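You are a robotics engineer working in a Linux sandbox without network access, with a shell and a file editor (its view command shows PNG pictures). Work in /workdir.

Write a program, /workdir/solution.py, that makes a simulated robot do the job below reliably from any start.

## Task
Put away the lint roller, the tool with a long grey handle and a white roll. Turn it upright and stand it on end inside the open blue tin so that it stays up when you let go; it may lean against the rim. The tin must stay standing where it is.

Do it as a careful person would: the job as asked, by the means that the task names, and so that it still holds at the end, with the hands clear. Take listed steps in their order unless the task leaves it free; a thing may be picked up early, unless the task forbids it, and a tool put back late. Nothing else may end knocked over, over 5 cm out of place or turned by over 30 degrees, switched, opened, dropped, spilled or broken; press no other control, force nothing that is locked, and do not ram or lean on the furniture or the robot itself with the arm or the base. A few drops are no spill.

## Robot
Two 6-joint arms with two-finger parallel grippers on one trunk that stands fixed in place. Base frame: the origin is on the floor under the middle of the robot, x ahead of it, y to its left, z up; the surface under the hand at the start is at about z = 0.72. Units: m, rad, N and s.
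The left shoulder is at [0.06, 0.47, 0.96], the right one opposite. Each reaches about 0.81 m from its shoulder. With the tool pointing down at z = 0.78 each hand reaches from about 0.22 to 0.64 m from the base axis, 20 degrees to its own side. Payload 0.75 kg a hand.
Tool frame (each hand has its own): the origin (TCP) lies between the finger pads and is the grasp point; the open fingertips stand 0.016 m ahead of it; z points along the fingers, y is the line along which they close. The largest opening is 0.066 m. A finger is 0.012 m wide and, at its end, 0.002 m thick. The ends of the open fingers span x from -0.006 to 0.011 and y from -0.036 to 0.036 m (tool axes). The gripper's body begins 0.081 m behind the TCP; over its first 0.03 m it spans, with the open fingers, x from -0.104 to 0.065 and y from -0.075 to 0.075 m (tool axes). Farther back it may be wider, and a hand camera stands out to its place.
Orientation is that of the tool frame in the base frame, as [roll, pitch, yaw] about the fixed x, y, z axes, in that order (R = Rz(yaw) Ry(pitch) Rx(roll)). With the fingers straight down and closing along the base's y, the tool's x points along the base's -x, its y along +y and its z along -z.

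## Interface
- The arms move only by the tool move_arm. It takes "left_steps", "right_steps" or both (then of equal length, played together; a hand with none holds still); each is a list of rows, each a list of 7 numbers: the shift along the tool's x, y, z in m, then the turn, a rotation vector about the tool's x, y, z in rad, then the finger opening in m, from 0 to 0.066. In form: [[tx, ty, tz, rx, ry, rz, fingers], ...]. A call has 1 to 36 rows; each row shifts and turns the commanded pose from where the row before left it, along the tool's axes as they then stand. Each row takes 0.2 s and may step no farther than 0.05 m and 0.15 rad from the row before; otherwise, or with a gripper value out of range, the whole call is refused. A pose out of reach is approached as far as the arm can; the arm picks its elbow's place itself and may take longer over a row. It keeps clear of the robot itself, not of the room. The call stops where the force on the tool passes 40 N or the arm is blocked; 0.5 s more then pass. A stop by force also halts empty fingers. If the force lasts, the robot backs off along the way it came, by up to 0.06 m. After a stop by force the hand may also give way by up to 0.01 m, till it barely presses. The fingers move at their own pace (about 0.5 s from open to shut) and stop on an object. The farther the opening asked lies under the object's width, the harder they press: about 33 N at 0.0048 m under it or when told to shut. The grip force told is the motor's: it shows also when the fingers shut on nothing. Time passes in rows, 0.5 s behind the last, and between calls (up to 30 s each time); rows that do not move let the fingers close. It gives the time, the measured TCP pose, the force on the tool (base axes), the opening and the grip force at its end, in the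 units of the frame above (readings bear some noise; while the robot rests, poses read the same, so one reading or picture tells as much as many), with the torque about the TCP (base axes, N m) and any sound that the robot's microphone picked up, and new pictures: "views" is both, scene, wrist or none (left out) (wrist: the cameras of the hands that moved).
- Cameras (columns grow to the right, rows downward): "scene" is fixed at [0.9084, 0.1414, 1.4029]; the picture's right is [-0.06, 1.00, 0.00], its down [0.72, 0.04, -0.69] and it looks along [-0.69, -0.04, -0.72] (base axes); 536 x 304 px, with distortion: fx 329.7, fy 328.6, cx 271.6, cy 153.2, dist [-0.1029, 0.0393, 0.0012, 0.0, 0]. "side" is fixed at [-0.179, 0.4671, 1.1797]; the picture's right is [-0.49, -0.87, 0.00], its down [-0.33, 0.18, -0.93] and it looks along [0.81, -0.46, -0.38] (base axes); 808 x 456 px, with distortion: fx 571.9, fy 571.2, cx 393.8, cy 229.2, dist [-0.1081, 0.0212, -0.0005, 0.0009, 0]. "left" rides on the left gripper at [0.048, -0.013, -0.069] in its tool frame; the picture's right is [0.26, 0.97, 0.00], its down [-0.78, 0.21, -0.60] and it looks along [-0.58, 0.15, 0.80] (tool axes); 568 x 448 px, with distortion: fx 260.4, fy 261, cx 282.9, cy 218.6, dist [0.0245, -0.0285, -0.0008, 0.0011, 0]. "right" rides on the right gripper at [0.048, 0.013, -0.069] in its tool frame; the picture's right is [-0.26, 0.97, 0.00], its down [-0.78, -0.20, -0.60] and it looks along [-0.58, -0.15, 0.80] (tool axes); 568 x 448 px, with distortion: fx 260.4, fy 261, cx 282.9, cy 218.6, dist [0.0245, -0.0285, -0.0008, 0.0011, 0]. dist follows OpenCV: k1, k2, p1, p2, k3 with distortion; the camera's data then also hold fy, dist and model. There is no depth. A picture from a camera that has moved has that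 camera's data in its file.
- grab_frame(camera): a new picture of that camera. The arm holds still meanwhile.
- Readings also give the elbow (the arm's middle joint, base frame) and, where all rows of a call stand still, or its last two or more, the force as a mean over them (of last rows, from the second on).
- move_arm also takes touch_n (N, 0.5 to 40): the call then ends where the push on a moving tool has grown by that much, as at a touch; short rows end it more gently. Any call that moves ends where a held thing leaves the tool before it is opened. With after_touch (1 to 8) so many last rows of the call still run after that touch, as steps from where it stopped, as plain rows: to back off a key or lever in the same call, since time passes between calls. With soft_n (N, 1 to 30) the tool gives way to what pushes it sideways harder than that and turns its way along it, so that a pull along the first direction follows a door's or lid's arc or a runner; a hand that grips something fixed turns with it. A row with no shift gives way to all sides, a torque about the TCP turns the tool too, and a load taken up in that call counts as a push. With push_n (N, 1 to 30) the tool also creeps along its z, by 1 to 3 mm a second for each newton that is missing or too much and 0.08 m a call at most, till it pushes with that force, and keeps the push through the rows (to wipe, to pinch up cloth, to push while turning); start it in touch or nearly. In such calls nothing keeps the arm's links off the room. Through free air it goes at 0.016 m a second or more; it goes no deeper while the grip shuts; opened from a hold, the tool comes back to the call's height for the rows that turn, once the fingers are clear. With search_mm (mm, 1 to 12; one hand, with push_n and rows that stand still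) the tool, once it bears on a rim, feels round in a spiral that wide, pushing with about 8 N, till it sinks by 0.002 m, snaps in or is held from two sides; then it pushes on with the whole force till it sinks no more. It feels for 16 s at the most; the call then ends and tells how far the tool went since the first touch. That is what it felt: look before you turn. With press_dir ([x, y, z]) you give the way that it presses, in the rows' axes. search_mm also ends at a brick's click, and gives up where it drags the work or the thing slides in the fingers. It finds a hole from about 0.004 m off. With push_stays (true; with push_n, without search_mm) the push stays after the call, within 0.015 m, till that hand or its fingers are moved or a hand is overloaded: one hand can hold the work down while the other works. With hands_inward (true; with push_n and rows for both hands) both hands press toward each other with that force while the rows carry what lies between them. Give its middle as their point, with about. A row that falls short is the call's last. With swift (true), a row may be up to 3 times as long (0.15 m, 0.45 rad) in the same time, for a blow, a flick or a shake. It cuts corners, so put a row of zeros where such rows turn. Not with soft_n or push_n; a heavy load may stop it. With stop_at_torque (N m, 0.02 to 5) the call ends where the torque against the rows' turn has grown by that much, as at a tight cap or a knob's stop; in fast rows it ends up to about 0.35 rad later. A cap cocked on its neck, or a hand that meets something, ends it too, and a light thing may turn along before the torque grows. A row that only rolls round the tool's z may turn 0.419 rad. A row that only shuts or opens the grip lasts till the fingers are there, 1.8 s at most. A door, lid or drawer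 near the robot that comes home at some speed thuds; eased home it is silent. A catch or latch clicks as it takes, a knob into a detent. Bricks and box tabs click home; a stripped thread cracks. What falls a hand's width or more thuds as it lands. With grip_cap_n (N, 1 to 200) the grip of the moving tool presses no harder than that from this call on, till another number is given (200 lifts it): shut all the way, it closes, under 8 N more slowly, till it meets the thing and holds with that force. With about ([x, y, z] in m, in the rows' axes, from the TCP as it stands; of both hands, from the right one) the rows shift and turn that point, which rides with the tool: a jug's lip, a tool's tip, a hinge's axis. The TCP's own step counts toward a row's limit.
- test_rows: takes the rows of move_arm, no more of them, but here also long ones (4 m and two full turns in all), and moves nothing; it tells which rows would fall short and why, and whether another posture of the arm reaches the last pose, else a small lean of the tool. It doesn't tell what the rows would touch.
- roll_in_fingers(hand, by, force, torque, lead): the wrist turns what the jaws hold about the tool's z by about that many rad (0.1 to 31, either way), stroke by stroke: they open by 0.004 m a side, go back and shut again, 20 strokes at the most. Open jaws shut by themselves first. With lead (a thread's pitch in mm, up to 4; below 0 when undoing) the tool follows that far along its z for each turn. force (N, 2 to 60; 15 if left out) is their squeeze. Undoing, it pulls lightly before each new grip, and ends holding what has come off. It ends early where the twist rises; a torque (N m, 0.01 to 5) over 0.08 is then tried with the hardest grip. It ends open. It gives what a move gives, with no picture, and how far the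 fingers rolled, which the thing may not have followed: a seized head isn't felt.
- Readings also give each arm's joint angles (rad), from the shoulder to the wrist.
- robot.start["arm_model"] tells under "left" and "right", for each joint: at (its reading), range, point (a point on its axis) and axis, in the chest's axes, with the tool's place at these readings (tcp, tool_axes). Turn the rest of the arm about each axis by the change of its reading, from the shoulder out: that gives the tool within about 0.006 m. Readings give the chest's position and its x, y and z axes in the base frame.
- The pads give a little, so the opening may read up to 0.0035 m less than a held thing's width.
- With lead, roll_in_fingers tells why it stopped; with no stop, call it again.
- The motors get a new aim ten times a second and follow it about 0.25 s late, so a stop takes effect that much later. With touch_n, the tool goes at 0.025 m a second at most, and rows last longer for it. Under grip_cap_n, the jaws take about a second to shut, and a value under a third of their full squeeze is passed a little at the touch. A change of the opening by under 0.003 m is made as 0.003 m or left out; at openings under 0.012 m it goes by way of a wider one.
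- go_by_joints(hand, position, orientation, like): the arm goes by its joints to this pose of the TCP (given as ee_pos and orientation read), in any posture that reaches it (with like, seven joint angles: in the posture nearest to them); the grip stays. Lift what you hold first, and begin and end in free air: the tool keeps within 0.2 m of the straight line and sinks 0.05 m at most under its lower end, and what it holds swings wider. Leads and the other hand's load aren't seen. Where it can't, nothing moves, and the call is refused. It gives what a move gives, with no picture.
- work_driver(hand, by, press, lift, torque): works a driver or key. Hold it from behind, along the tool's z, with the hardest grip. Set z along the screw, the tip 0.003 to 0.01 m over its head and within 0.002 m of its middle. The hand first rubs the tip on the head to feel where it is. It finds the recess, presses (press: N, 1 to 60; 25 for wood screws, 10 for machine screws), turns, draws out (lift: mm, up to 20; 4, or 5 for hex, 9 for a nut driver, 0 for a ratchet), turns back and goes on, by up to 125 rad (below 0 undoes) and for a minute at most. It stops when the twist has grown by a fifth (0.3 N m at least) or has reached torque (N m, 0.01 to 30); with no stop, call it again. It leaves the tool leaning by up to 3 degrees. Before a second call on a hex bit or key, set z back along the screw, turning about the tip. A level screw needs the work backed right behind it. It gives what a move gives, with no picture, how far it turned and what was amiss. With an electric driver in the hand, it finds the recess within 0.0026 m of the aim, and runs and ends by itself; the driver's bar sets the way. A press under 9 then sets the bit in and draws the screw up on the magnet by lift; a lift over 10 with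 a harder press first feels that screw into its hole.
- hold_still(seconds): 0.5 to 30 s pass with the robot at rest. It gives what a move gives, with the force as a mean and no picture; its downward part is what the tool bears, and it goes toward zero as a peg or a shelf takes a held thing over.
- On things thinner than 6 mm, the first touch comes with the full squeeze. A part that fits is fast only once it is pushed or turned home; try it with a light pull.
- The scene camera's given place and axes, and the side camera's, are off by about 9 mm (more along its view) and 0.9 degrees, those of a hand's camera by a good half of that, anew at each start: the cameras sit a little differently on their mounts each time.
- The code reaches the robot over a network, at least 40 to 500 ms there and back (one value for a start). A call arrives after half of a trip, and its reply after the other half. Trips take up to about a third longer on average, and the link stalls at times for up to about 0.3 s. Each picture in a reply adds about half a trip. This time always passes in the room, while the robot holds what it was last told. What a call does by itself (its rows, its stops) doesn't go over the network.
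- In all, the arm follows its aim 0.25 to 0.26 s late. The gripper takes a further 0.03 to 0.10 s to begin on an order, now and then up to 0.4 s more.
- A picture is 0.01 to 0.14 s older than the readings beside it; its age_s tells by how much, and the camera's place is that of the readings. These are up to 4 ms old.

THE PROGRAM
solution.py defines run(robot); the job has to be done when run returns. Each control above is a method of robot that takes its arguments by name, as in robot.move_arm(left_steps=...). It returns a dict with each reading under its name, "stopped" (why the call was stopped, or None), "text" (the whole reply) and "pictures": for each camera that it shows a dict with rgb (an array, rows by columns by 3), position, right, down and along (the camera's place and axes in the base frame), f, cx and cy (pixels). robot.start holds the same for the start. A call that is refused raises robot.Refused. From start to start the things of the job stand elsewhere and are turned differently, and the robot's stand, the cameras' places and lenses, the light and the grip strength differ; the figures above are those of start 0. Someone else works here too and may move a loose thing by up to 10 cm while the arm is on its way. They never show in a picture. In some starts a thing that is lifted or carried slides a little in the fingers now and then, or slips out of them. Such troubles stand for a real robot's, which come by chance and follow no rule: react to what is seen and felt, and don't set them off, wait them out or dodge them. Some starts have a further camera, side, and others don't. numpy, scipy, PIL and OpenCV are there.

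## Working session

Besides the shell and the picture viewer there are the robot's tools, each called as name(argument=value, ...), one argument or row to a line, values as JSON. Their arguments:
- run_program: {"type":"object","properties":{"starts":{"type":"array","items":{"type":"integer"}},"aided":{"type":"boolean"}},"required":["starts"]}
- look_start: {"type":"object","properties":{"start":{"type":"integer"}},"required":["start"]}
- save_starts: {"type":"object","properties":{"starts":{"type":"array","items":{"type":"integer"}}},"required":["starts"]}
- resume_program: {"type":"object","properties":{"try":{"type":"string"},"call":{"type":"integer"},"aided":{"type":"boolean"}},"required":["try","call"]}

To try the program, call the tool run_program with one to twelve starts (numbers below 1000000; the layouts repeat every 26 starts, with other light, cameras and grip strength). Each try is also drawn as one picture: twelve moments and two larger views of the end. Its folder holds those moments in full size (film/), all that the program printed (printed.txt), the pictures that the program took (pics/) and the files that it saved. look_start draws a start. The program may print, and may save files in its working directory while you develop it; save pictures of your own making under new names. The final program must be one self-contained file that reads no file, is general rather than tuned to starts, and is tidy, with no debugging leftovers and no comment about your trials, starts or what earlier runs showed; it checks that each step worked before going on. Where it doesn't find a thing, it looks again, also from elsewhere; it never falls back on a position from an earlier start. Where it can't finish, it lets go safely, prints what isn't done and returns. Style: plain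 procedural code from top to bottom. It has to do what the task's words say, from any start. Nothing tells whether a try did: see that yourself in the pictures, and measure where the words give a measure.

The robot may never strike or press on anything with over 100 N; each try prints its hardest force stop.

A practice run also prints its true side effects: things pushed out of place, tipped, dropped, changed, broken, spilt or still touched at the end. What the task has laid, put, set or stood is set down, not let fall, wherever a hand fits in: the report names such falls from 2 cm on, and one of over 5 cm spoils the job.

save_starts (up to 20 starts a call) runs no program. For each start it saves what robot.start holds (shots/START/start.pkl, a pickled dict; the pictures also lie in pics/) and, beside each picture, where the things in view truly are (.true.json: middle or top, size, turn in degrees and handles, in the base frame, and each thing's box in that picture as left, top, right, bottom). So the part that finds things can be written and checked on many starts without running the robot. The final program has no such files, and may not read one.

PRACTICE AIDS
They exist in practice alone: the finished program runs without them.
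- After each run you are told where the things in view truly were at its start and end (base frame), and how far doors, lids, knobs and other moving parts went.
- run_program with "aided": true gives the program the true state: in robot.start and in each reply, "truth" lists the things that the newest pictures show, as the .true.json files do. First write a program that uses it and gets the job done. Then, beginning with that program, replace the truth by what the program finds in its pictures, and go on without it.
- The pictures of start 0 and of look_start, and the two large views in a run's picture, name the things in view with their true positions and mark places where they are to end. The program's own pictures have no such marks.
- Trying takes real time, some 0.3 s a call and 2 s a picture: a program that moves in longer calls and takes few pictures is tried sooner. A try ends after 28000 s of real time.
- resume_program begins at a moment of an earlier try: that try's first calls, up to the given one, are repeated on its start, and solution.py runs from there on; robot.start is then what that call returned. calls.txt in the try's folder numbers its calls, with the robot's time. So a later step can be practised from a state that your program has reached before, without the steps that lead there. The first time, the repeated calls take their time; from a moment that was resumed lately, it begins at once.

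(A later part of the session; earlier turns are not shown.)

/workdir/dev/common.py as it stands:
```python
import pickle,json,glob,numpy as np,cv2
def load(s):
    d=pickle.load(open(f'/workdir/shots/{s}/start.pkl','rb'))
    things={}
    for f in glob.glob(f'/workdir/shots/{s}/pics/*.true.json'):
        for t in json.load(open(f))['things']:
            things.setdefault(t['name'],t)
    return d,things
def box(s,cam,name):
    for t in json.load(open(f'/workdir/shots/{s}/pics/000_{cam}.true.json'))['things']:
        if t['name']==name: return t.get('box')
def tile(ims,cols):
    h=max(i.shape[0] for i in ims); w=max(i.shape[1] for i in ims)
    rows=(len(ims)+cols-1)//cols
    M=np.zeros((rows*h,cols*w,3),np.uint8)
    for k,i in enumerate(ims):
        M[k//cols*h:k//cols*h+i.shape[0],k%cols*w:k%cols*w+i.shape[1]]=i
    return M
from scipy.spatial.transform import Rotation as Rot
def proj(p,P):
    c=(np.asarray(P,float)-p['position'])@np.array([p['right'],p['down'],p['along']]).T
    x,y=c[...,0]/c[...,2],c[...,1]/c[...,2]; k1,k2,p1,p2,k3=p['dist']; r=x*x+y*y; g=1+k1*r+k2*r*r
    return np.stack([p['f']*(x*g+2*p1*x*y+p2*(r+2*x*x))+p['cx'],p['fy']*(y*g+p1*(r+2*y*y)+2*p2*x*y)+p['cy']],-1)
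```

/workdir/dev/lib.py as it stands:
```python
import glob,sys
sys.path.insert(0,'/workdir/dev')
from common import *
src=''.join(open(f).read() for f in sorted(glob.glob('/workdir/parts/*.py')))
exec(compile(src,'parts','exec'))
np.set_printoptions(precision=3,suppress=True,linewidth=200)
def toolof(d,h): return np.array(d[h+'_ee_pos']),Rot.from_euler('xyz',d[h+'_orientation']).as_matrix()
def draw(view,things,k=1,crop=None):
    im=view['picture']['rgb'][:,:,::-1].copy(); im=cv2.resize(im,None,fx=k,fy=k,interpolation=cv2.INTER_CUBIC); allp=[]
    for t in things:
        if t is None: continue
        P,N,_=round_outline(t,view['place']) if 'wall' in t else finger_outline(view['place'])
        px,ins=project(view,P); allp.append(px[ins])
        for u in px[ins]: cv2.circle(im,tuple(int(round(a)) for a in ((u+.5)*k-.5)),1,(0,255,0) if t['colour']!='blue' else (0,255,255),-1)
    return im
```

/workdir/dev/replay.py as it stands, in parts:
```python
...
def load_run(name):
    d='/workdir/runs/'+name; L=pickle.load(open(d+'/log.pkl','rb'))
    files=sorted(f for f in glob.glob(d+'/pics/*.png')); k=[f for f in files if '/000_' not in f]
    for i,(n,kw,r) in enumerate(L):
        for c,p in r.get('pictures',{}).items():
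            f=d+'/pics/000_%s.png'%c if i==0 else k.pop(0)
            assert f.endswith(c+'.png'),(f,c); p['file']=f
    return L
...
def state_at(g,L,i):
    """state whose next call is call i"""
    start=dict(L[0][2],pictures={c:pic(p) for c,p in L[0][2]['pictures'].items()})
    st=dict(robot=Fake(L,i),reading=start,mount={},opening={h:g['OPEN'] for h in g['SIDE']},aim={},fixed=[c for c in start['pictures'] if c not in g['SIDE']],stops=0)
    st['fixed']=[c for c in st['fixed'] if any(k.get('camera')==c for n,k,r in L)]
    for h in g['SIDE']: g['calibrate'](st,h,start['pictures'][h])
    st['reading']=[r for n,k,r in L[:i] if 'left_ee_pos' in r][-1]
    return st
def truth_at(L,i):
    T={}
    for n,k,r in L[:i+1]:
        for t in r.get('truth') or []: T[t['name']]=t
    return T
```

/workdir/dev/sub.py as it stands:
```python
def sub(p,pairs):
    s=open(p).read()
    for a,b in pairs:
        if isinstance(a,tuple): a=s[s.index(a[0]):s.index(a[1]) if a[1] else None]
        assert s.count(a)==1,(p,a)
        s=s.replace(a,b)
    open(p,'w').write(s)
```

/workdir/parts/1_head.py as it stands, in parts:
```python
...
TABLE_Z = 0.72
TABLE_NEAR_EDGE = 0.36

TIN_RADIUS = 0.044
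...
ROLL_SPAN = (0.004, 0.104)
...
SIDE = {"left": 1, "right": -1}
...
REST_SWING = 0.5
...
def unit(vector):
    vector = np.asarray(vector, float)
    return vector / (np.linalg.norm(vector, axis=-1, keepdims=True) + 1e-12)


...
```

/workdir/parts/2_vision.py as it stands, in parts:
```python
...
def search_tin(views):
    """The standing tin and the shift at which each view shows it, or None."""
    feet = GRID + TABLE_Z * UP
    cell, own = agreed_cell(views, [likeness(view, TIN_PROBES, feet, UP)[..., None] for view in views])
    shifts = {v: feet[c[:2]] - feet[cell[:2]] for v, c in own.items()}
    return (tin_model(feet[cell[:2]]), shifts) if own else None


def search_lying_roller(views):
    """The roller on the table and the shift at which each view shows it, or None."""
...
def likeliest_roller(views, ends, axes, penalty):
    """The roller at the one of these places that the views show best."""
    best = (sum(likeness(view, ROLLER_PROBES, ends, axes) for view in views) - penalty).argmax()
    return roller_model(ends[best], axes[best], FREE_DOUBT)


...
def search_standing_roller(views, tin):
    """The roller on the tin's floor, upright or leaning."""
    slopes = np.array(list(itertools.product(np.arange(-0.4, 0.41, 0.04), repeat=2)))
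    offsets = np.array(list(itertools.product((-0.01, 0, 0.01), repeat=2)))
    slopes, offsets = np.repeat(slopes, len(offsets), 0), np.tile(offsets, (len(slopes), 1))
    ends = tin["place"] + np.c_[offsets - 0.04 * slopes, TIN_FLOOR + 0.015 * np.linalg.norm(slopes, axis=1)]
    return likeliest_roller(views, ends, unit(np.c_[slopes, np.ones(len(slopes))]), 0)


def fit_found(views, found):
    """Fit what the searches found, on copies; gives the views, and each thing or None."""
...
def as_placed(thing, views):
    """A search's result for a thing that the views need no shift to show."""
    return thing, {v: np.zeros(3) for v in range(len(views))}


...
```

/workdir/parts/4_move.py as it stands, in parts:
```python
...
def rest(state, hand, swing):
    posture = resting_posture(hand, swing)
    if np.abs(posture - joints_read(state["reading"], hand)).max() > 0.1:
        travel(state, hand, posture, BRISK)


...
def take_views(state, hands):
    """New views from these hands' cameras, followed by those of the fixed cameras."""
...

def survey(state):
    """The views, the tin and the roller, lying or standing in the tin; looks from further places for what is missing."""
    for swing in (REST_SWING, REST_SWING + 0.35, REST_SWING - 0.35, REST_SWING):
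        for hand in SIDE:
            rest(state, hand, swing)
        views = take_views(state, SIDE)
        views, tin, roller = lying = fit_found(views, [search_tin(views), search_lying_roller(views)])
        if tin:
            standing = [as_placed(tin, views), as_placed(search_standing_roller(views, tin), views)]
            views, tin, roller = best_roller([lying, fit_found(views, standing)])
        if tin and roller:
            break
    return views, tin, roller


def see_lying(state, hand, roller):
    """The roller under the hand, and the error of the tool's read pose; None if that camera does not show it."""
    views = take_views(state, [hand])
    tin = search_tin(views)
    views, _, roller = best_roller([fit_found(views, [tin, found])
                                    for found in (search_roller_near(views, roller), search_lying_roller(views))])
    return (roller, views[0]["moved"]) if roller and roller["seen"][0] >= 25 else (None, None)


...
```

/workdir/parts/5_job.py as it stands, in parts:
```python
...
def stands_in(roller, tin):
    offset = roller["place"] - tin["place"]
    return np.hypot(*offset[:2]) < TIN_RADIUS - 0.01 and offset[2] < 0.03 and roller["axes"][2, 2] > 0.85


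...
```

```bash
cd /workdir && cat parts/5_job.py; cat dev/trace.py; cat dev/t_survey.py
```

```text
# ---------------------------------------------------------------- the job

def stands_in(roller, tin):
    offset = roller["place"] - tin["place"]
    return np.hypot(*offset[:2]) < TIN_RADIUS - 0.01 and offset[2] < 0.03 and roller["axes"][2, 2] > 0.85


def grasp_posture(plan, roller, error, above):
    """The posture so far above the planned grasp, allowing for the error of the tool's read pose."""
    (tcp, axes), toward = lying_pose(plan["grip"], roller["place"], roller["axes"][:, 2], plan["sideways"])
    return within_reach(plan["hand"], tcp - above * toward - error[:3], turn(-error[3:]) @ axes, plan["twist"])


def displacement(roller, earlier):
    return np.linalg.norm(roller_balls(roller["place"], roller["axes"][:, 2])
                          - roller_balls(earlier["place"], earlier["axes"][:, 2]), axis=1).max()


def take_roller(state, room, plan):
    """Come down on the roller step by step, looking each time, and shut the fingers; True if they hold it."""
    hand, roller, error, height_errors = plan["hand"], plan["roller"], np.zeros(6), []
    over = waypoint(room, hand, grasp_posture(plan, roller, error, HOVER), joints_read(state["reading"], hand))
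    if not travel(state, hand, over, BRISK):
        return False
    # A tilted hand can go the last bit only once its lower finger has come in.
    steps = [HOVER, 0.028, 0.002 + 0.01 * abs(np.tan(plan["sideways"]))]
    for _ in range(9):
        if not travel(state, hand, grasp_posture(plan, roller, error, steps[0]), STEADY if steps[0] == HOVER else GENTLE):
            return False
        roller, error = see_lying(state, hand, roller)
        if not roller or displacement(roller, plan["roller"]) > 0.025:
            print("The roller is not where it was; looking for it again.")
            return False
        height_errors.append(error[2])
        error[2] = np.mean(height_errors)
        tcp, axes, _ = arm_pose(hand, grasp_posture(plan, roller, error, steps[0]))
        along, aside, deeper = np.abs((tcp - tool_read(state["reading"], hand)[0]) @ axes)
        if max(0.6 * along, aside, deeper) < 0.004 + 0.15 * steps[0]:
            steps.pop(0)
            set_fingers(state, hand, plan["opening"] if steps else plan["width"] + 0.008)
        if not steps:
            travel(state, hand, grasp_posture(plan, roller, error, 0), GENTLE)
            set_fingers(state, hand, 0)
            return holding(state, hand) and state["reading"][hand + "_finger_gap"] < plan["width"] + 0.009
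    return False


def lift_roller(state, hand, grip):
    """Raise the hand till the roller is seen to hang free; gives the grip as it is then."""
    for _ in range(3):
        if not shift(state, hand, 0.06 * UP):
            break
        grip = see_held(state, hand, grip)[1] or grip
        if held_pose(tool_read(state["reading"], hand), grip)[0][2] > TABLE_Z + ROLL_RADIUS + 0.015:
            break
    return grip


def carry(state, room, hand, grip, posture):
    """Bring the held roller to a posture by a clear way; True if it arrives in the fingers."""
    over = waypoint(room, hand, joints_read(state["reading"], hand), posture, grip)
    return travel(state, hand, over, STEADY) and travel(state, hand, posture, STEADY) and holding(state, hand)


def lay_down(state, room, plan, grip):
    """Lay the held roller where it can be taken well, else where it lay: the roll first, then the handle."""
    hand, end, axis = plan["hand"], plan["roller"]["place"], plan["roller"]["axes"][:, 2]
    back = dict(cost=1000, end=end, pose=lying_pose(plan["grip"], end, axis, plan["sideways"])[0])
    laying = cheapest([best_laying(room, hand, plan["grip"], laying_places(room)), back])
    end, axes = laying["end"], laying["pose"][1]
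    twist = joints_for(hand, *laying["pose"])[5]
    if not carry(state, room, hand, grip, within_reach(hand, end + HOVER * UP - axes @ grip[0], axes, twist)):
        return
    for above, share in ((0.025, 1), (0, 0.95), (0, 0.5), (-0.002, 0)):
        if share > 0.5:
            grip = see_held(state, hand, grip)[1] or grip
        axis = axes @ grip[1]
        pitch = np.arcsin(axis[2])
        levelled = turn((pitch - share * max(pitch, 0)) * unit(np.cross(UP, axis))) @ axes
        posture = within_reach(hand, end + above * UP - levelled @ grip[0], axes, twist)
        if not holding(state, hand) or not travel(state, hand, posture, GENTLE):
            break
    if above <= 0:
        set_fingers(state, hand, plan["opening"])


def let_go_safely(state, room, plan, grip):
    """Lay the roller down if it is still held; failing that, lower it on to the table where it is."""
    hand = plan["hand"]
    for _ in range(3):
        if holding(state, hand):
            rest(state, OTHER[hand], REST_SWING)
            lay_down(state, room, plan, grip)
    if holding(state, hand):
        balls = roller_balls(*held_pose(tool_read(state["reading"], hand), grip))
        shift(state, hand, (TABLE_Z - (balls[:, 2] - balls[:, 3]).min()) * UP)


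def standing_posture(room, hand, grip, height, lean):
    return joints_for(hand, *standing_pose(hand, grip, room["foot"], height, lean))


def stand_in_tin(state, room, hand, grip):
    """Turn the held roller upright over the tin, lower it by what the cameras show, and let it go on the floor."""
    cost, lean = standing_cost(room, hand, grip)
    over = raised(hand, standing_posture(room, hand, grip, CARRY_HEIGHT, lean), 0)
    if cost > HOPELESS or not carry(state, room, hand, grip, over):
        return grip
    distances, height, landings = itertools.cycle((0.25, 0.2, 0.3)), CARRY_HEIGHT, 0
    travel(state, OTHER[hand], watching_posture(OTHER[hand], room["foot"], next(distances)), BRISK)
    for _ in range(16):
        tin, seen = see_held(state, hand, grip)
        if not holding(state, hand):
            return grip
        if tin:
            room["foot"], grip = tin["place"], seen
        elif height > TIN_HEIGHT:
            travel(state, OTHER[hand], watching_posture(OTHER[hand], room["foot"], next(distances)), BRISK)
            continue
        end, axis = held_pose(tool_read(state["reading"], hand), grip)
        height = end[2] - room["foot"][2]
        if height > TIN_HEIGHT:
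            cost, lean = standing_cost(room, hand, grip, lean)
            if cost > HOPELESS:
                return grip
        wanted = held_pose(standing_pose(hand, grip, room["foot"], height, lean), grip)
        miss = np.abs(roller_balls(end, axis) - roller_balls(*wanted))[:3, :2].max()
        if miss < 0.025 and height < TIN_FLOOR + 0.007 * (1 + min(landings, 2)) and landings:
            set_fingers(state, hand, OPEN)
            room["top"] = HANDLE[-1][0]
            return grip
        if height > TIN_HEIGHT + 0.01:
            height = ENTRY_HEIGHT if miss > 0.006 or height > ENTRY_HEIGHT + 0.015 else height - 0.05
        elif miss < 0.025 and landings < 4:
            height = max(height - 0.05 * (miss < 0.01), TIN_FLOOR - 0.001)
            landings += height < TIN_FLOOR
        else:
            shift(state, hand, (CARRY_HEIGHT - height) * UP)
            height, landings = CARRY_HEIGHT, 0
            continue
        travel(state, hand, standing_posture(room, hand, grip, height, lean), GENTLE)
    shift(state, hand, (CARRY_HEIGHT - height) * UP)
    return grip


def withdraw(state, room, hand):
    """Draw the open hand back along its fingers, then up and away to its resting place."""
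    for _ in range(2):
        if shift(state, hand, -0.09 * tool_read(state["reading"], hand)[1][:, 2]):
            break
    state["opening"][hand] = OPEN
    over = waypoint(room, hand, joints_read(state["reading"], hand), resting_posture(hand, REST_SWING))
    travel(state, hand, over, STEADY)
    rest(state, hand, REST_SWING)


def run(robot):
    start = robot.start
    state = dict(robot=robot, reading=start, mount={}, stops=0, opening={hand: OPEN for hand in SIDE},
                 aim={hand: joints_read(start, hand) for hand in SIDE},
                 fixed=[camera for camera in start["pictures"] if camera not in SIDE])
    for hand in SIDE:
        calibrate(state, hand, start["pictures"][hand])
    plans = []
    while True:
        views, tin, roller = survey(state)
        if not tin or not roller:
            print("Not done: I cannot find the", "lint roller." if tin else "blue tin.")
            return
        if stands_in(roller, tin):
            print("The lint roller stands in the tin.")
            return
        if len(plans) == MOST_ATTEMPTS:
            print("Not done: the lint roller is still not in the tin.")
            return
        room = room_map(views, roller, tin, min(state["stops"], 3))
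        plan = make_plan(room, roller, [plan for plan in plans if displacement(roller, plan["roller"]) < 0.025])
        if plan["cost"] == np.inf:
            print("Not done: the lint roller or the tin is out of reach.")
            return
        plans.append(plan)
        hand, grip = plan["hand"], plan["grip"]
        if take_roller(state, room, plan):
            grip = lift_roller(state, hand, grip)
            if holding(state, hand) and plan["direct"]:
                grip = stand_in_tin(state, room, hand, grip)
            let_go_safely(state, room, plan, grip)
        set_fingers(state, hand, state["opening"][hand] or plan["opening"])
        withdraw(state, room, hand)


# ================= development tracing (not part of the final program)
import pickle as _pk, time as _time
np.set_printoptions(precision=3, suppress=True, linewidth=220)
_NOSIDE = True
_LOG, _OUT = [], []
def _say(*a): _OUT.append(' '.join(str(x) for x in a))
class _Spy:
    def __init__(s, r): s.r = r; s.start = dict(r.start, pictures={c: p for c, p in r.start['pictures'].items() if c != 'side' or not _NOSIDE}); s.Refused = r.Refused; s.keep('start', {}, r.start); s.truth = {}
    def keep(s, name, kw, rep):
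        d = {k: v for k, v in rep.items() if k != 'pictures'}
        d['pictures'] = {c: {k: v for k, v in p.items() if k != 'rgb'} for c, p in rep.get('pictures', {}).items()}
        _LOG.append((name, kw, d))
    def __getattr__(s, name):
        def f(**kw):
            rep = getattr(s.r, name)(**kw); s.keep(name, kw, rep)
            for t in rep.get('truth') or []: s.truth[t['name']] = t
            if rep.get('stopped'): _say('   !! STOP', rep['stopped'][:200])
            if 'out of reach' in rep['text']: _say('   !! SHORT', [l for l in rep['text'].split('\n') if 'out of reach' in l])
            return rep
        return f
_S = {}
def _wrap(name, after):
    f = globals()[name]
    def g(*a, **k):
        pre = _S.get('state') and {h: joints_read(_S['state']['reading'], h) for h in SIDE}
        t0 = _time.process_time(); r = f(*a, **k); after(r, pre, _time.process_time() - t0, *a, **k); return r
    globals()[name] = g
def _hd(): return '#%d %.1f' % (len(_LOG) - 1, _LOG[-1][2].get('clock', 0))
def _a_travel(r, pre, dt, state, hand, target, pace):
    now = joints_read(state['reading'], hand); p = tool_read(state['reading'], hand)
    _say(_hd(), 'travel', hand[0], 'to', arm_pose(hand, target)[0], 'dp', np.round(1000 * (p[0] - arm_pose(hand, target)[0])), 'way', target - pre[hand], 'lead', np.round(1000 * (state['aim'][hand] - now)), 'F %.0f' % np.linalg.norm(state['reading'][hand + '_wrist_force']), 'st %.3f' % np.linalg.norm(wrist_from_shoulder(hand, *p)), 'gap', state['reading'][hand + '_finger_gap'], 'j5', state['reading'][hand + '_joint angles'][4])
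def _tr(): 
    t = _S['state']['robot'].truth; r = t.get('lint roller'); n = t.get('pegs tin')
    return ('TRUE c', r['centre'], 'yaw', r.get('yaw'), 'tilt', r.get('tilt'), 'tin', n and n['centre']) if r else ()
def _rol(r): return ('c', r['place'] + 0.1085 * r['axes'][:, 2], 'ax', r['axes'][:, 2], 'seen', r['seen']) if r else ('None',)
def _a_survey(r, pre, dt, state): _say(_hd(), 'survey %.1fs' % dt, 'tin', r[1] and (r[1]['place'], r[1]['seen']), *_rol(r[2]), *_tr(), 'mounts', list(state['mount']))
def _a_best(r, pre, dt, fits): _S['best'] = r; _S['all'] = [f[2]['seen'] if f[2] else None for f in fits]
def _a_lying(r, pre, dt, state, hand, roller): _say(_hd(), 'lying %.1fs' % dt, *_rol(r[0]), 'err', r[0] and np.round(r[1] * [1e3, 1e3, 1e3, 57, 57, 57], 1), 'all', _S['all'], *_tr())
def _a_held(r, pre, dt, state, hand, grip):
    v, tin, rol = _S['best']
    _say(_hd(), 'held %.1fs' % dt, 'grip', r[1], 'end-foot', tin and rol and np.round(1000 * (rol['place'] - tin['place'])), *_rol(rol), 'tin', tin and (tin['place'], tin['seen']), 'all', _S['all'], *_tr())
def _a_plan(r, pre, dt, room, roller, failed): _say('plan %.1fs' % dt, 'cost %.1f' % r['cost'], *([r['hand'], 'shape', np.array(r['shape']) * [1, 57.3, 1], 'side %.0f' % np.degrees(r['sideways']), 'twist %.2f' % r['twist'], 'direct', r['direct'], 'failed', len(failed)] if 'hand' in r else []))
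def _a_fing(r, pre, dt, state, hand, opening): _say(_hd(), 'fingers', hand, opening, state['reading'][hand + '_finger_gap'], state['reading'][hand + '_grip_force'])
def _a_cal(r, pre, dt, state, *a): _S['state'] = state
for _n, _f in dict(travel=_a_travel, survey=_a_survey, best_roller=_a_best, see_lying=_a_lying, see_held=_a_held, make_plan=_a_plan, set_fingers=_a_fing, calibrate=_a_cal).items(): _wrap(_n, _f)
MOST_ATTEMPTS = 6
_run = run
def run(robot):
    _LOG.clear(); _OUT.clear(); _S.clear()
    try: _run(_Spy(robot))
    finally:
        open('trace.txt', 'w').write('\n'.join(_OUT) + '\n'); _pk.dump(_LOG, open('log.pkl', 'wb'))
from lib import *
from replay import *
ims=[]
for a in sys.argv[1:]:
    name,i=a.split(':'); L=load_run(name); j=int(i)
    while L[j][0]!='hold_still': j-=1
    st=state_at(globals(),L,j); views,tin,rol=survey(st)
    print(a,tin['seen'],rol['seen'],[np.round(v['moved']*[1e3,1e3,1e3,57,57,57],1) for v in views])
    ims+=[cv2.resize(draw(v,[tin,rol]),(568,448)) for v in views[:3]]
cv2.imwrite('z.png',tile(ims,3))
```

```bash
cd /workdir && python dev/brief.py runs/010_start14 | tail -40; cd dev && cat lib.py replay.py; python t_survey.py 010_start14:100
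```

```text
== runs/010_start14
   #6 survey (array([130, 125, 134]), 'err', array([10.,  0., -1.])) TRUE c [0.473, 0.271, 0.746] yaw 50.0 tilt 0 
   plan 0.3s cost 0.6 left shape [ 0.14 26.002 1. ] side 0 twist 1.25 direct True failed 0
   #11 lying [ 73 118] [ 1.2  0.6 -6.5 -0.4  1.1  2.1]
   #18 survey (array([128,  88, 131]), 'err', array([11., -1., -1.])) TRUE c [0.525, 0.291, 0.746] yaw 50.0 tilt 0 
   plan 0.3s cost 0.6 left shape [ 0.14 26.002 1. ] side 0 twist 1.38 direct True failed 0
   #23 lying [ 80 102] [ 0.7  0.3 -5.4 -1.3  0.8  1.3]
   #28 lying [ 68 106] [ 0.5  0.3 -6.3 -0.6  0.4  1.6]
   #32 lying [42 93] [-0.4 -0.1 -7.4 -1.8  1.5  0.4]
   #35 shut 0.0237 33.1
   #39 held slant 20 st 0.141 gap 0.0237 e-f [ 84 357 108] seen [34 79] relerr [15.  5.  7.] tilt 1
   !! STOP stopped in row 10 (left hand): the held thing left the tool; the commanded pose is now the measured one
   #40 travel l dp [ -0.  58. -87.] st 0.497
   #48 survey (array([130,  96, 133]), 'err', array([11.,  0., -1.])) TRUE c [0.514, 0.203, 0.746] yaw 54.0 tilt 0 
   plan 0.3s cost 1.1 left shape [ 0.14 26.002 1. ] side 10 twist 1.09 direct True failed 0
   #53 lying [ 88 114] [ 1.2  1.5 -5.2 -1.6  1.3  1.7]
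   #58 lying [47 97] [-0.1 -0.6 -7.2 -0.7  0.9  1.7]
   #62 lying [56 90] [ 0.7  0.3 -5.4 -0.9  0.6  2. ]
   #65 shut 0.0226 33.0
   #69 held slant 34 st 0.140 gap 0.0229 e-f [ 53 267  71] seen [37 89] relerr [ 4. -4.  7.] tilt 9
   #75 held slant 33 st 0.137 gap 0.0229 e-f [ -2 -10 170] seen [ 84 107] relerr [ 1.  0. -4.] tilt 89
   #79 held slant 33 st 0.136 gap 0.0229 e-f [ -2  -1 137] seen [ 89 110] relerr [ 2. -1. -3.] tilt 90
   #83 held slant 33 st 0.137 gap 0.0229 e-f [ 2 -1 91] seen [ 91 111] relerr [ 1.  0. -3.] tilt 91
   #87 held slant 33 st 0.139 gap 0.0229 e-f [-1  1 39] seen [75 77] relerr [ 2.  1. -5.] tilt 90
   #91 held slant 33 st 0.138 gap 0.0229 e-f [ 0 -1  5] seen [67 55] relerr [ 1.  1. -4.] tilt 90
   #100 survey (array([28, 19, 63]), 'err', array([ 6., -9.,  7.])) TRUE c [0.531, 0.015, 0.832] yaw 118.0 tilt 90 
   plan 0.2s cost 3.9 left shape [ 0.155 16.001 1. ] side 20 twist 1.38 direct True failed 0
   #105 lying [43  0] [-0.   0.4  0.4 -1.9 -2.5 -0.1]
   #112 survey (array([23, 20, 63]), 'err', array([ 5., -7.,  5.])) TRUE c [0.531, 0.015, 0.832] yaw 118.0 tilt 90 
   plan 0.2s cost 5.4 left shape [ 0.14 26.002 1. ] side 20 twist 1.12 direct True failed 1
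   #117 lying [40  0] [ 0.1  0.  -0.  -0.4 -1.5  0.1]
   #124 survey (array([29, 19, 60]), 'err', array([ 5., -7.,  7.])) TRUE c [0.531, 0.015, 0.832] yaw 118.0 tilt 90 
   plan 0.3s cost 8.1 left shape [ 0.14 26.002 1. ] side 30 twist 1.04 direct True failed 2
   #129 lying None
   #136 survey (array([25, 22, 45]), 'err', array([ 5., -8.,  6.])) TRUE c [0.531, 0.015, 0.832] yaw 118.0 tilt 90 
   max F (28.0, 0.57)
import glob,sys
sys.path.insert(0,'/workdir/dev')
from common import *
src=''.join(open(f).read() for f in sorted(glob.glob('/workdir/parts/*.py')))
exec(compile(src,'parts','exec'))
np.set_printoptions(precision=3,suppress=True,linewidth=200)
def toolof(d,h): return np.array(d[h+'_ee_pos']),Rot.from_euler('xyz',d[h+'_orientation']).as_matrix()
def draw(view,things,k=1,crop=None):
    im=view['picture']['rgb'][:,:,::-1].copy(); im=cv2.resize(im,None,fx=k,fy=k,interpolation=cv2.INTER_CUBIC); allp=[]
    for t in things:
        if t is None: continue
        P,N,_=round_outline(t,view['place']) if 'wall' in t else finger_outline(view['place'])
        px,ins=project(view,P); allp.append(px[ins])
        for u in px[ins]: cv2.circle(im,tuple(int(round(a)) for a in ((u+.5)*k-.5)),1,(0,255,0) if t['colour']!='blue' else (0,255,255),-1)
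    return im
import pickle,glob,json,cv2,numpy as np
def load_run(name):
    d='/workdir/runs/'+name; L=pickle.load(open(d+'/log.pkl','rb'))
    files=sorted(f for f in glob.glob(d+'/pics/*.png')); k=[f for f in files if '/000_' not in f]
    for i,(n,kw,r) in enumerate(L):
        for c,p in r.get('pictures',{}).items():
            f=d+'/pics/000_%s.png'%c if i==0 else k.pop(0)
            assert f.endswith(c+'.png'),(f,c); p['file']=f
    return L
def pic(p): return dict(p,rgb=cv2.imread(p['file'])[:,:,::-1].copy())
class Fake:
    """replays from call i on"""
    def __init__(s,L,i): s.L,s.i=L,i
    def __getattr__(s,name):
        def f(**kw):
            n,k,r=s.L[s.i]; s.i+=1; assert n==name,(n,name,s.i-1)
            return dict(r,pictures={c:pic(p) for c,p in r.get('pictures',{}).items()})
        return f
def state_at(g,L,i):
    """state whose next call is call i"""
    start=dict(L[0][2],pictures={c:pic(p) for c,p in L[0][2]['pictures'].items()})
    st=dict(robot=Fake(L,i),reading=start,mount={},opening={h:g['OPEN'] for h in g['SIDE']},aim={},fixed=[c for c in start['pictures'] if c not in g['SIDE']],stops=0)
    st['fixed']=[c for c in st['fixed'] if any(k.get('camera')==c for n,k,r in L)]
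    for h in g['SIDE']: g['calibrate'](st,h,start['pictures'][h])
    st['reading']=[r for n,k,r in L[:i] if 'left_ee_pos' in r][-1]
    return st
def truth_at(L,i):
    T={}
    for n,k,r in L[:i+1]:
        for t in r.get('truth') or []: T[t['name']]=t
    return T
010_start14:100 [67. 76. 63.] [28. 19. 63.] [array([-0.1,  0.1,  1. , -3.2,  0.7,  0.1]), array([-1.3, -0.5,  1.3,  0.2,  1.2,  1.9]), array([ 3.4, -0.2,  1. ,  0.5, -0.2, -0.2])]
```

View /workdir/dev/z.png

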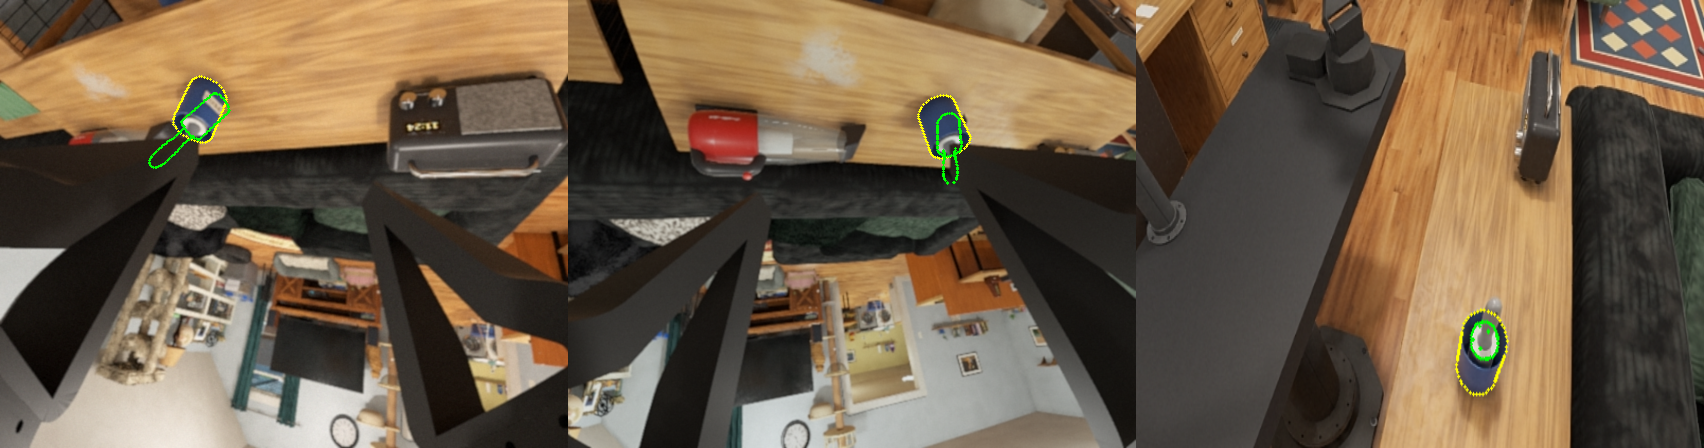

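```bash
cd /workdir && grep -h "survey" runs/0{09,10}_*/trace.txt | grep "tilt 90" | cut -c1-260
```

```text
#71 0.0 survey 0.9s tin (array([ 0.566, -0.019,  0.72 ]), array([27., 56., 67., 39.])) c [ 0.558 -0.027  0.828] ax [0.082 0.053 0.995] seen [11. 10. 77. 33.] TRUE c [0.574, -0.024, 0.832] yaw 132.0 tilt 90 tin [0.573, -0.023, 0.775] mounts ['right', 'left']
#160 0.0 survey 0.9s tin (array([ 0.614, -0.083,  0.72 ]), array([57., 72., 78., 81.])) c [ 0.613 -0.081  0.829] ax [-0.011  0.002  1.   ] seen [ 1. 76. 70. 44.] TRUE c [0.612, -0.085, 0.832] yaw -138.0 tilt 90 tin [0.613, -0.085, 0.775] mounts ['left', 'right
#134 0.0 survey 0.7s tin (array([ 0.437, -0.022,  0.72 ]), array([66., 71., 71., 80.])) c [ 0.44  -0.023  0.83 ] ax [-0.007  0.002  1.   ] seen [61. 66. 67. 76.] TRUE c [0.432, -0.02, 0.832] yaw 137.0 tilt 90 tin [0.429, -0.018, 0.775] mounts ['right', 'left']
#83 0.0 survey 0.9s tin (array([ 0.424, -0.072,  0.72 ]), array([78., 64., 80., 52.])) c [ 0.426 -0.071  0.83 ] ax [0.001 0.012 1.   ] seen [72. 68. 72. 74.] TRUE c [0.428, -0.064, 0.832] yaw 120.0 tilt 90 tin [0.426, -0.065, 0.775] mounts ['left', 'right']
#88 0.0 survey 0.6s tin (array([ 0.466, -0.102,  0.72 ]), array([66., 66.,  3., 81.])) c [ 0.467 -0.102  0.83 ] ax [-0.008  0.008  1.   ] seen [70. 71. 22. 78.] TRUE c [0.459, -0.101, 0.832] yaw 64.0 tilt 90 tin [0.458, -0.1, 0.775] mounts ['right', 'left']
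#95 0.0 survey 0.9s tin (array([ 0.41 , -0.018,  0.72 ]), array([78., 69., 74., 73.])) c [ 0.411 -0.018  0.83 ] ax [-0.002  0.001  1.   ] seen [72. 67. 72. 74.] TRUE c [0.404, -0.015, 0.832] yaw 130.0 tilt 90 tin [0.403, -0.015, 0.775] mounts ['left', 'right']
#60 0.0 survey 0.6s tin (array([ 0.494, -0.084,  0.72 ]), array([80., 74., 67.])) c [ 0.495 -0.084  0.83 ] ax [0.034 0.015 0.999] seen [32. 45. 66.] TRUE c [0.506, -0.081, 0.832] yaw 125.0 tilt 90 tin [0.505, -0.081, 0.775] mounts ['left', 'right']
#71 0.0 survey 0.7s tin (array([ 0.544, -0.035,  0.72 ]), array([63., 79., 66.])) c [ 0.545 -0.033  0.83 ] ax [0.014 0.014 1.   ] seen [27. 69. 68.] TRUE c [0.541, -0.04, 0.832] yaw -138.0 tilt 90 tin [0.54, -0.041, 0.775] mounts ['right', 'left']
#100 0.0 survey 0.6s tin (array([0.537, 0.012, 0.72 ]), array([67., 76., 63.])) c [0.537 0.006 0.839] ax [-0.118 -0.392  0.913] seen [28. 19. 63.] TRUE c [0.531, 0.015, 0.832] yaw 118.0 tilt 90 tin [0.53, 0.015, 0.775] mounts ['left', 'right']
#112 0.0 survey 0.5s tin (array([0.537, 0.014, 0.72 ]), array([64., 76., 66.])) c [0.536 0.008 0.837] ax [-0.109 -0.4    0.91 ] seen [23. 20. 63.] TRUE c [0.531, 0.015, 0.832] yaw 118.0 tilt 90 tin [0.53, 0.015, 0.775] mounts ['left', 'right']
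#124 0.0 survey 0.6s tin (array([0.537, 0.014, 0.72 ]), array([67., 76., 63.])) c [0.536 0.008 0.839] ax [-0.12  -0.394  0.911] seen [29. 19. 60.] TRUE c [0.531, 0.015, 0.832] yaw 118.0 tilt 90 tin [0.53, 0.015, 0.775] mounts ['left', 'right']
#136 0.0 survey 0.6s tin (array([0.534, 0.014, 0.72 ]), array([70., 76., 64.])) c [0.536 0.007 0.838] ax [ 0.019 -0.456  0.89 ] seen [25. 22. 45.] TRUE c [0.531, 0.015, 0.832] yaw 118.0 tilt 90 tin [0.53, 0.015, 0.775] mounts ['left', 'right']
#59 0.0 survey 0.6s tin (array([ 0.446, -0.101,  0.72 ]), array([78., 80., 80.])) c [ 0.447 -0.1    0.83 ] ax [0.001 0.009 1.   ] seen [52. 42. 71.] TRUE c [0.44, -0.105, 0.832] yaw 129.0 tilt 90 tin [0.439, -0.104, 0.775] mounts ['left', 'right']
#77 0.0 survey 0.5s tin (array([ 0.43 , -0.032,  0.72 ]), array([79., 81., 74.])) c [ 0.427 -0.034  0.831] ax [-0.007 -0.007  1.   ] seen [56. 68. 71.] TRUE c [0.429, -0.024, 0.832] yaw 140.0 tilt 90 tin [0.432, -0.022, 0.775] mounts ['left', 'right']
#58 0.0 survey 0.8s tin (array([ 0.398, -0.051,  0.72 ]), array([78., 34., 78.])) c [ 0.398 -0.051  0.829] ax [ 0.013 -0.014  1.   ] seen [66. 36. 73.] TRUE c [0.401, -0.044, 0.832] yaw 125.0 tilt 90 tin [0.402, -0.044, 0.775] mounts ['left', 'right']
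#63 0.0 survey 0.8s tin (array([ 0.526, -0.017,  0.72 ]), array([73., 71., 73.])) c [ 0.535 -0.01   0.829] ax [-0.008 -0.005  1.   ] seen [46. 43. 78.] TRUE c [0.54, -0.014, 0.832] yaw 117.0 tilt 90 tin [0.531, -0.021, 0.775] mounts ['left', 'right']
#59 0.0 survey 0.6s tin (array([ 0.521, -0.02 ,  0.72 ]), array([77., 80., 74.])) c [ 0.525 -0.02   0.83 ] ax [-0.01  -0.002  1.   ] seen [48. 56. 69.] TRUE c [0.53, -0.012, 0.832] yaw 130.0 tilt 90 tin [0.526, -0.012, 0.775] mounts ['left']
#59 0.0 survey 0.6s tin (array([ 0.495, -0.161,  0.72 ]), array([80., 73., 80.])) c [ 0.499 -0.162  0.83 ] ax [0.009 0.007 1.   ] seen [32. 78. 56.] TRUE c [0.491, -0.167, 0.832] yaw 127.0 tilt 90 tin [0.487, -0.165, 0.775] mounts ['left']
#58 0.0 survey 0.6s tin (array([ 0.459, -0.059,  0.72 ]), array([72., 73., 80.])) c [ 0.458 -0.062  0.83 ] ax [-0.007 -0.01   1.   ] seen [65. 63. 75.] TRUE c [0.45, -0.066, 0.832] yaw 143.0 tilt 90 tin [0.451, -0.064, 0.775] mounts ['left']
#58 0.0 survey 0.6s tin (array([ 0.439, -0.057,  0.72 ]), array([ 6., 74., 80.])) c [ 0.44  -0.056  0.83 ] ax [-0.001  0.003  1.   ] seen [ 0. 68. 71.] TRUE c [0.46, -0.073, 0.832] yaw 121.0 tilt 90 tin [0.459, -0.075, 0.775] mounts ['left', 'right']
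#58 0.0 survey 0.5s tin (array([ 0.519, -0.067,  0.72 ]), array([62., 78., 65.])) c [ 0.521 -0.07   0.829] ax [ 0.196 -0.104  0.975] seen [ 9. 22. 55.] TRUE c [0.535, -0.081, 0.832] yaw 127.0 tilt 90 tin [0.533, -0.079, 0.775] mounts ['left', 'right']
```

```bash
cd /workdir && python - <<'E'
import sys; sys.path.insert(0,'dev')
from sub import sub
sub('parts/1_head.py',[('TABLE_NEAR_EDGE = 0.36','TABLE_NEAR_EDGE = 0.31')])
sub('parts/2_vision.py',[('''    return likeliest_roller(views, ends, unit(np.c_[slopes, np.ones(len(slopes))]), 0)''',
'''    return likeliest_roller(views, ends, unit(np.c_[slopes, np.ones(len(slopes))]), np.linalg.norm(slopes, axis=1))''')])
E
cat > dev/t_surv_all.py <<'E'
from lib import *
from replay import *
import re
for d in sys.argv[1:]:
    name=d.rstrip('/').split('/')[-1]; L=load_run(name)
    for l in open('/workdir/runs/'+name+'/trace.txt'):
        m=re.match(r'#(\d+) \S+ survey',l)
        if not m: continue
        i=j=int(m[1])
        while L[j][0]!='hold_still': j-=1
        st=state_at(globals(),L,j); views=take_views(st,SIDE)
        views,tin,rol=fit_found(views,[search_tin(views),search_lying_roller(views)])
        _,t2,r2=fit_found(views,[as_placed(tin,views),as_placed(search_standing_roller(views,tin),views)])
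        T=truth_at(L,i).get('lint roller',{})
        print(name,i,'tilt',T.get('tilt'),'lying',rol and rol['seen'],'standing',r2 and (r2['seen'],np.round(1000*(r2['place']+0.105*r2['axes'][:,2]-(t2 or tin)['place'])),r2['axes'][2,2].round(2)),flush=True)
E
cd dev; (python t_surv_all.py ../runs/009_* > /tmp/a.txt &  python t_surv_all.py ../runs/010_* > /tmp/b.txt; wait); cat /tmp/a.txt /tmp/b.txt
```

```text
009_start1 7 tilt 0 lying [124. 124. 119.  74.] standing (array([14.,  0., 15., 31.]), array([-13., -13., 113.]), np.float64(0.99))
009_start1 71 tilt 90 lying [47.  0.  0.  0.] standing (array([10., 12., 69., 73.]), array([  1.,  -1., 106.]), np.float64(1.0))
009_start12 7 tilt 0 lying [128. 117. 131. 108.] standing None
009_start12 37 tilt 0 lying [128. 116. 133. 103.] standing (array([ 0., 27., 17., 31.]), array([-15.,  11., 115.]), np.float64(1.0))
009_start12 86 tilt 18 lying [125. 126. 131. 112.] standing (array([ 0., 27., 17., 25.]), array([-14.,  15., 111.]), np.float64(1.0))
009_start12 160 tilt 90 lying [ 0.  0.  0. 36.] standing (array([ 1., 76., 70., 45.]), array([ -1.,   1., 106.]), np.float64(1.0))
009_start17 7 tilt 0 lying [121.  89. 129. 119.] standing None
009_start17 67 tilt 18 lying [ 77. 123. 129. 125.] standing None
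009_start17 134 tilt 90 lying None standing (array([63., 66., 67., 76.]), array([  4.,  -1., 106.]), np.float64(1.0))
009_start2 7 tilt 0 lying [126. 111. 105. 104.] standing (array([16., 29., 31., 29.]), array([ 14., -12., 115.]), np.float64(1.0))
009_start2 21 tilt 0 lying [128. 109. 115.  72.] standing (array([16., 30., 33., 28.]), array([ 14., -12., 114.]), np.float64(1.0))
009_start2 83 tilt 90 lying [30.  0.  0. 37.] standing (array([72., 68., 73., 74.]), array([  2.,   1., 106.]), np.float64(1.0))
009_start25 7 tilt 0 lying [133. 111. 110. 122.] standing None
009_start25 21 tilt 54 lying [122. 109. 113. 110.] standing None
009_start25 88 tilt 90 lying None standing (array([70., 72., 59., 78.]), array([  1.,   0., 106.]), np.float64(1.0))
009_start8 7 tilt 0 lying [125.  93. 130.  96.] standing (array([19., 26.,  6.,  3.]), array([ 14., -16., 116.]), np.float64(1.0))
009_start8 95 tilt 90 lying [ 0.  0.  0. 27.] standing (array([70., 66., 71., 73.]), array([  1.,   0., 106.]), np.float64(1.0))
010_start11 6 tilt 0 lying [127. 123. 126.] standing (array([33., 15., 18.]), array([ 11.,  15., 112.]), np.float64(1.0))
010_start11 60 tilt 90 lying [ 0. 26.  0.] standing (array([32., 45., 66.]), array([  1.,   1., 107.]), np.float64(1.0))
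010_start13 6 tilt 0 lying [126.  97. 125.] standing (array([ 0., 27., 31.]), array([-12.,  15., 114.]), np.float64(1.0))
010_start13 18 tilt 126 lying [131.  90. 129.] standing None
010_start13 71 tilt 90 lying [14. 36.  0.] standing (array([27., 68., 69.]), array([  1.,   2., 107.]), np.float64(1.0))
010_start14 6 tilt 0 lying [130. 125. 134.] standing None
010_start14 18 tilt 0 lying [128.  88. 131.] standing (array([34.,  8., 15.]), array([ 13.,  12., 113.]), np.float64(1.0))
010_start14 48 tilt 0 lying [130.  96. 133.] standing (array([33.,  7., 15.]), array([ 14.,  12., 113.]), np.float64(1.0))
010_start14 100 tilt 90 lying None standing (array([31., 23., 55.]), array([  1.,  -0., 107.]), np.float64(1.0))
010_start14 112 tilt 90 lying [41.  0.  0.] standing (array([31., 26., 47.]), array([  1.,  -2., 108.]), np.float64(0.97))
010_start14 124 tilt 90 lying [41.  0.  0.] standing (array([30., 25., 45.]), array([  1.,  -2., 109.]), np.float64(0.99))
010_start14 136 tilt 90 lying [34.  0.  0.] standing (array([29., 25., 55.]), array([  1.,  -0., 107.]), np.float64(1.0))
010_start15 6 tilt 0 lying [117. 114. 123.] standing None
010_start15 59 tilt 90 lying [32.  0.  0.] standing (array([52., 43., 71.]), array([  2.,   1., 107.]), np.float64(1.0))
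010_start16 6 tilt 0 lying [123. 101. 134.] standing (array([13., 31., 31.]), array([ 11., -17., 112.]), np.float64(1.0))
010_start16 20 tilt 18 lying [123.  84. 135.] standing (array([ 9., 28., 31.]), array([ 10., -16., 116.]), np.float64(1.0))
010_start16 77 tilt 90 lying [ 0.  0. 36.] standing (array([56., 68., 71.]), array([ -3.,  -3., 108.]), np.float64(1.0))
010_start18 6 tilt 0 lying [ 81. 124. 126.] standing (array([ 8.,  7., 27.]), array([-29., -10., 104.]), np.float64(0.91))
010_start18 58 tilt 90 lying [16. 31. 35.] standing (array([64., 39., 73.]), array([  1.,  -0., 105.]), np.float64(1.0))
010_start19 6 tilt 0 lying [107. 107. 127.] standing (array([22., 29.,  7.]), array([  4., -20., 117.]), np.float64(1.0))
010_start19 63 tilt 90 lying [ 2.  0. 26.] standing (array([46., 43., 74.]), array([  9.,   7., 106.]), np.float64(1.0))
010_start20 6 tilt 0 lying [126. 116. 126.] standing None
010_start20 59 tilt 90 lying [ 0. 32.  0.] standing (array([48., 56., 68.]), array([  4.,  -0., 106.]), np.float64(1.0))
010_start21 6 tilt 0 lying [128.  91. 121.] standing (array([ 9., 10., 37.]), array([  9.,  -8., 117.]), np.float64(0.99))
010_start21 59 tilt 90 lying [ 0.  0. 26.] standing (array([32., 78., 56.]), array([  4.,  -1., 106.]), np.float64(1.0))
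010_start22 6 tilt 0 lying [129.  93. 133.] standing None
010_start22 58 tilt 90 lying [ 0.  0. 26.] standing (array([65., 63., 75.]), array([ -1.,  -3., 106.]), np.float64(1.0))
010_start7 6 tilt 0 lying [122. 128. 126.] standing None
010_start7 58 tilt 90 lying [26.  0. 29.] standing (array([ 0., 68., 71.]), array([  1.,   1., 107.]), np.float64(1.0))
010_start9 6 tilt 0 lying [127. 125. 127.] standing (array([ 0., 30.,  8.]), array([ 10., -15., 119.]), np.float64(1.0))
010_start9 58 tilt 90 lying [ 0.  0. 46.] standing (array([ 8., 26., 54.]), array([  2.,  -2., 107.]), np.float64(1.0))
```

```bash
cd /workdir && python - <<'E'
import sys; sys.path.insert(0,'dev')
from sub import sub
sub('parts/4_move.py',[(('def survey(state):','def see_lying'),'''def stands_in(roller, tin):
    """Whether the roller is upright, with the top of its roll down inside the tin's mouth."""
    axis = roller["axes"][:, 2]
    x, y, z = roller["place"] + ROLL_SPAN[1] * axis - tin["place"]
    return np.hypot(x, y) < TIN_RADIUS - 0.015 and z < ROLL_SPAN[1] + 0.02 and axis[2] > 0.85


def survey(state):
    """The views, the tin and the roller, lying or standing in the tin; looks from further places for what is missing."""
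    for swing in (REST_SWING, REST_SWING + 0.35, REST_SWING - 0.35, REST_SWING):
        for hand in SIDE:
            rest(state, hand, swing)
        views = take_views(state, SIDE)
        views, tin, roller = fit_found(views, [search_tin(views), search_lying_roller(views)])
        if not tin:
            continue
        if roller and roller["seen"].sum() >= 130:
            return views, tin, roller
        standing = [as_placed(tin, views), as_placed(search_standing_roller(views, tin), views)]
        views, tin, roller = fit_found(views, standing)
        if tin and roller and roller["seen"].max() >= 42 and stands_in(roller, tin):
            return views, tin, roller
    return views, tin, None


''')])
sub('parts/5_job.py',[(('def stands_in','def grasp_posture'),'')])
E
cat dev/sub.py; grep -n "def stands_in\|def see_lying\|def grasp_posture\|def survey" parts/*; cat dev/t_room.py; cd dev; python t_room.py 010_start18 010_start20 010_start7 010_start9 009_start1 009_start12
```

```text
def sub(p,pairs):
    s=open(p).read()
    for a,b in pairs:
        if isinstance(a,tuple): a=s[s.index(a[0]):s.index(a[1]) if a[1] else None]
        assert s.count(a)==1,(p,a)
        s=s.replace(a,b)
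    open(p,'w').write(s)
parts/4_move.py:99:def stands_in(roller, tin):
parts/4_move.py:106:def survey(state):
parts/4_move.py:124:def see_lying(state, hand, roller):
parts/5_job.py:3:def grasp_posture(plan, roller, error, above):
from lib import *
from replay import *
ims=[]
for name in sys.argv[1:]:
    L=load_run(name); st=state_at(globals(),L,3); views,tin,rol=survey(st); t=truth_at(L,3)
    room=room_map(views,rol,tin,0)
    H=(room['distance']<0).sum(2); im=cv2.applyColorMap((H*12).astype(np.uint8),cv2.COLORMAP_JET); im=cv2.resize(im,None,fx=4,fy=4,interpolation=0)
    px=lambda P:(int((P[1]+0.55)*400+1),int((P[0]-0.2)*400+1))
    for n,th in t.items():
        if 'size' in th and 'centre' in th:
            a=np.radians(th['yaw']); u=heading(a)*th['size'][0]/2; w=heading(a+np.pi/2)*th['size'][1]/2; c=np.array(th['centre'])
            cv2.polylines(im,[np.array([px(c+u+w),px(c+u-w),px(c-u-w),px(c-u+w)])],True,(255,255,255),1)
    cv2.putText(im,name,(5,20),0,0.6,(255,255,255),2); ims.append(im)
    ims+= [cv2.resize(draw(v,[tin,rol]),(355,280)) for v in views[:2]]
cv2.imwrite('z.png',np.vstack([np.hstack(ims[i:i+3]) for i in range(0,len(ims),3)]))
```

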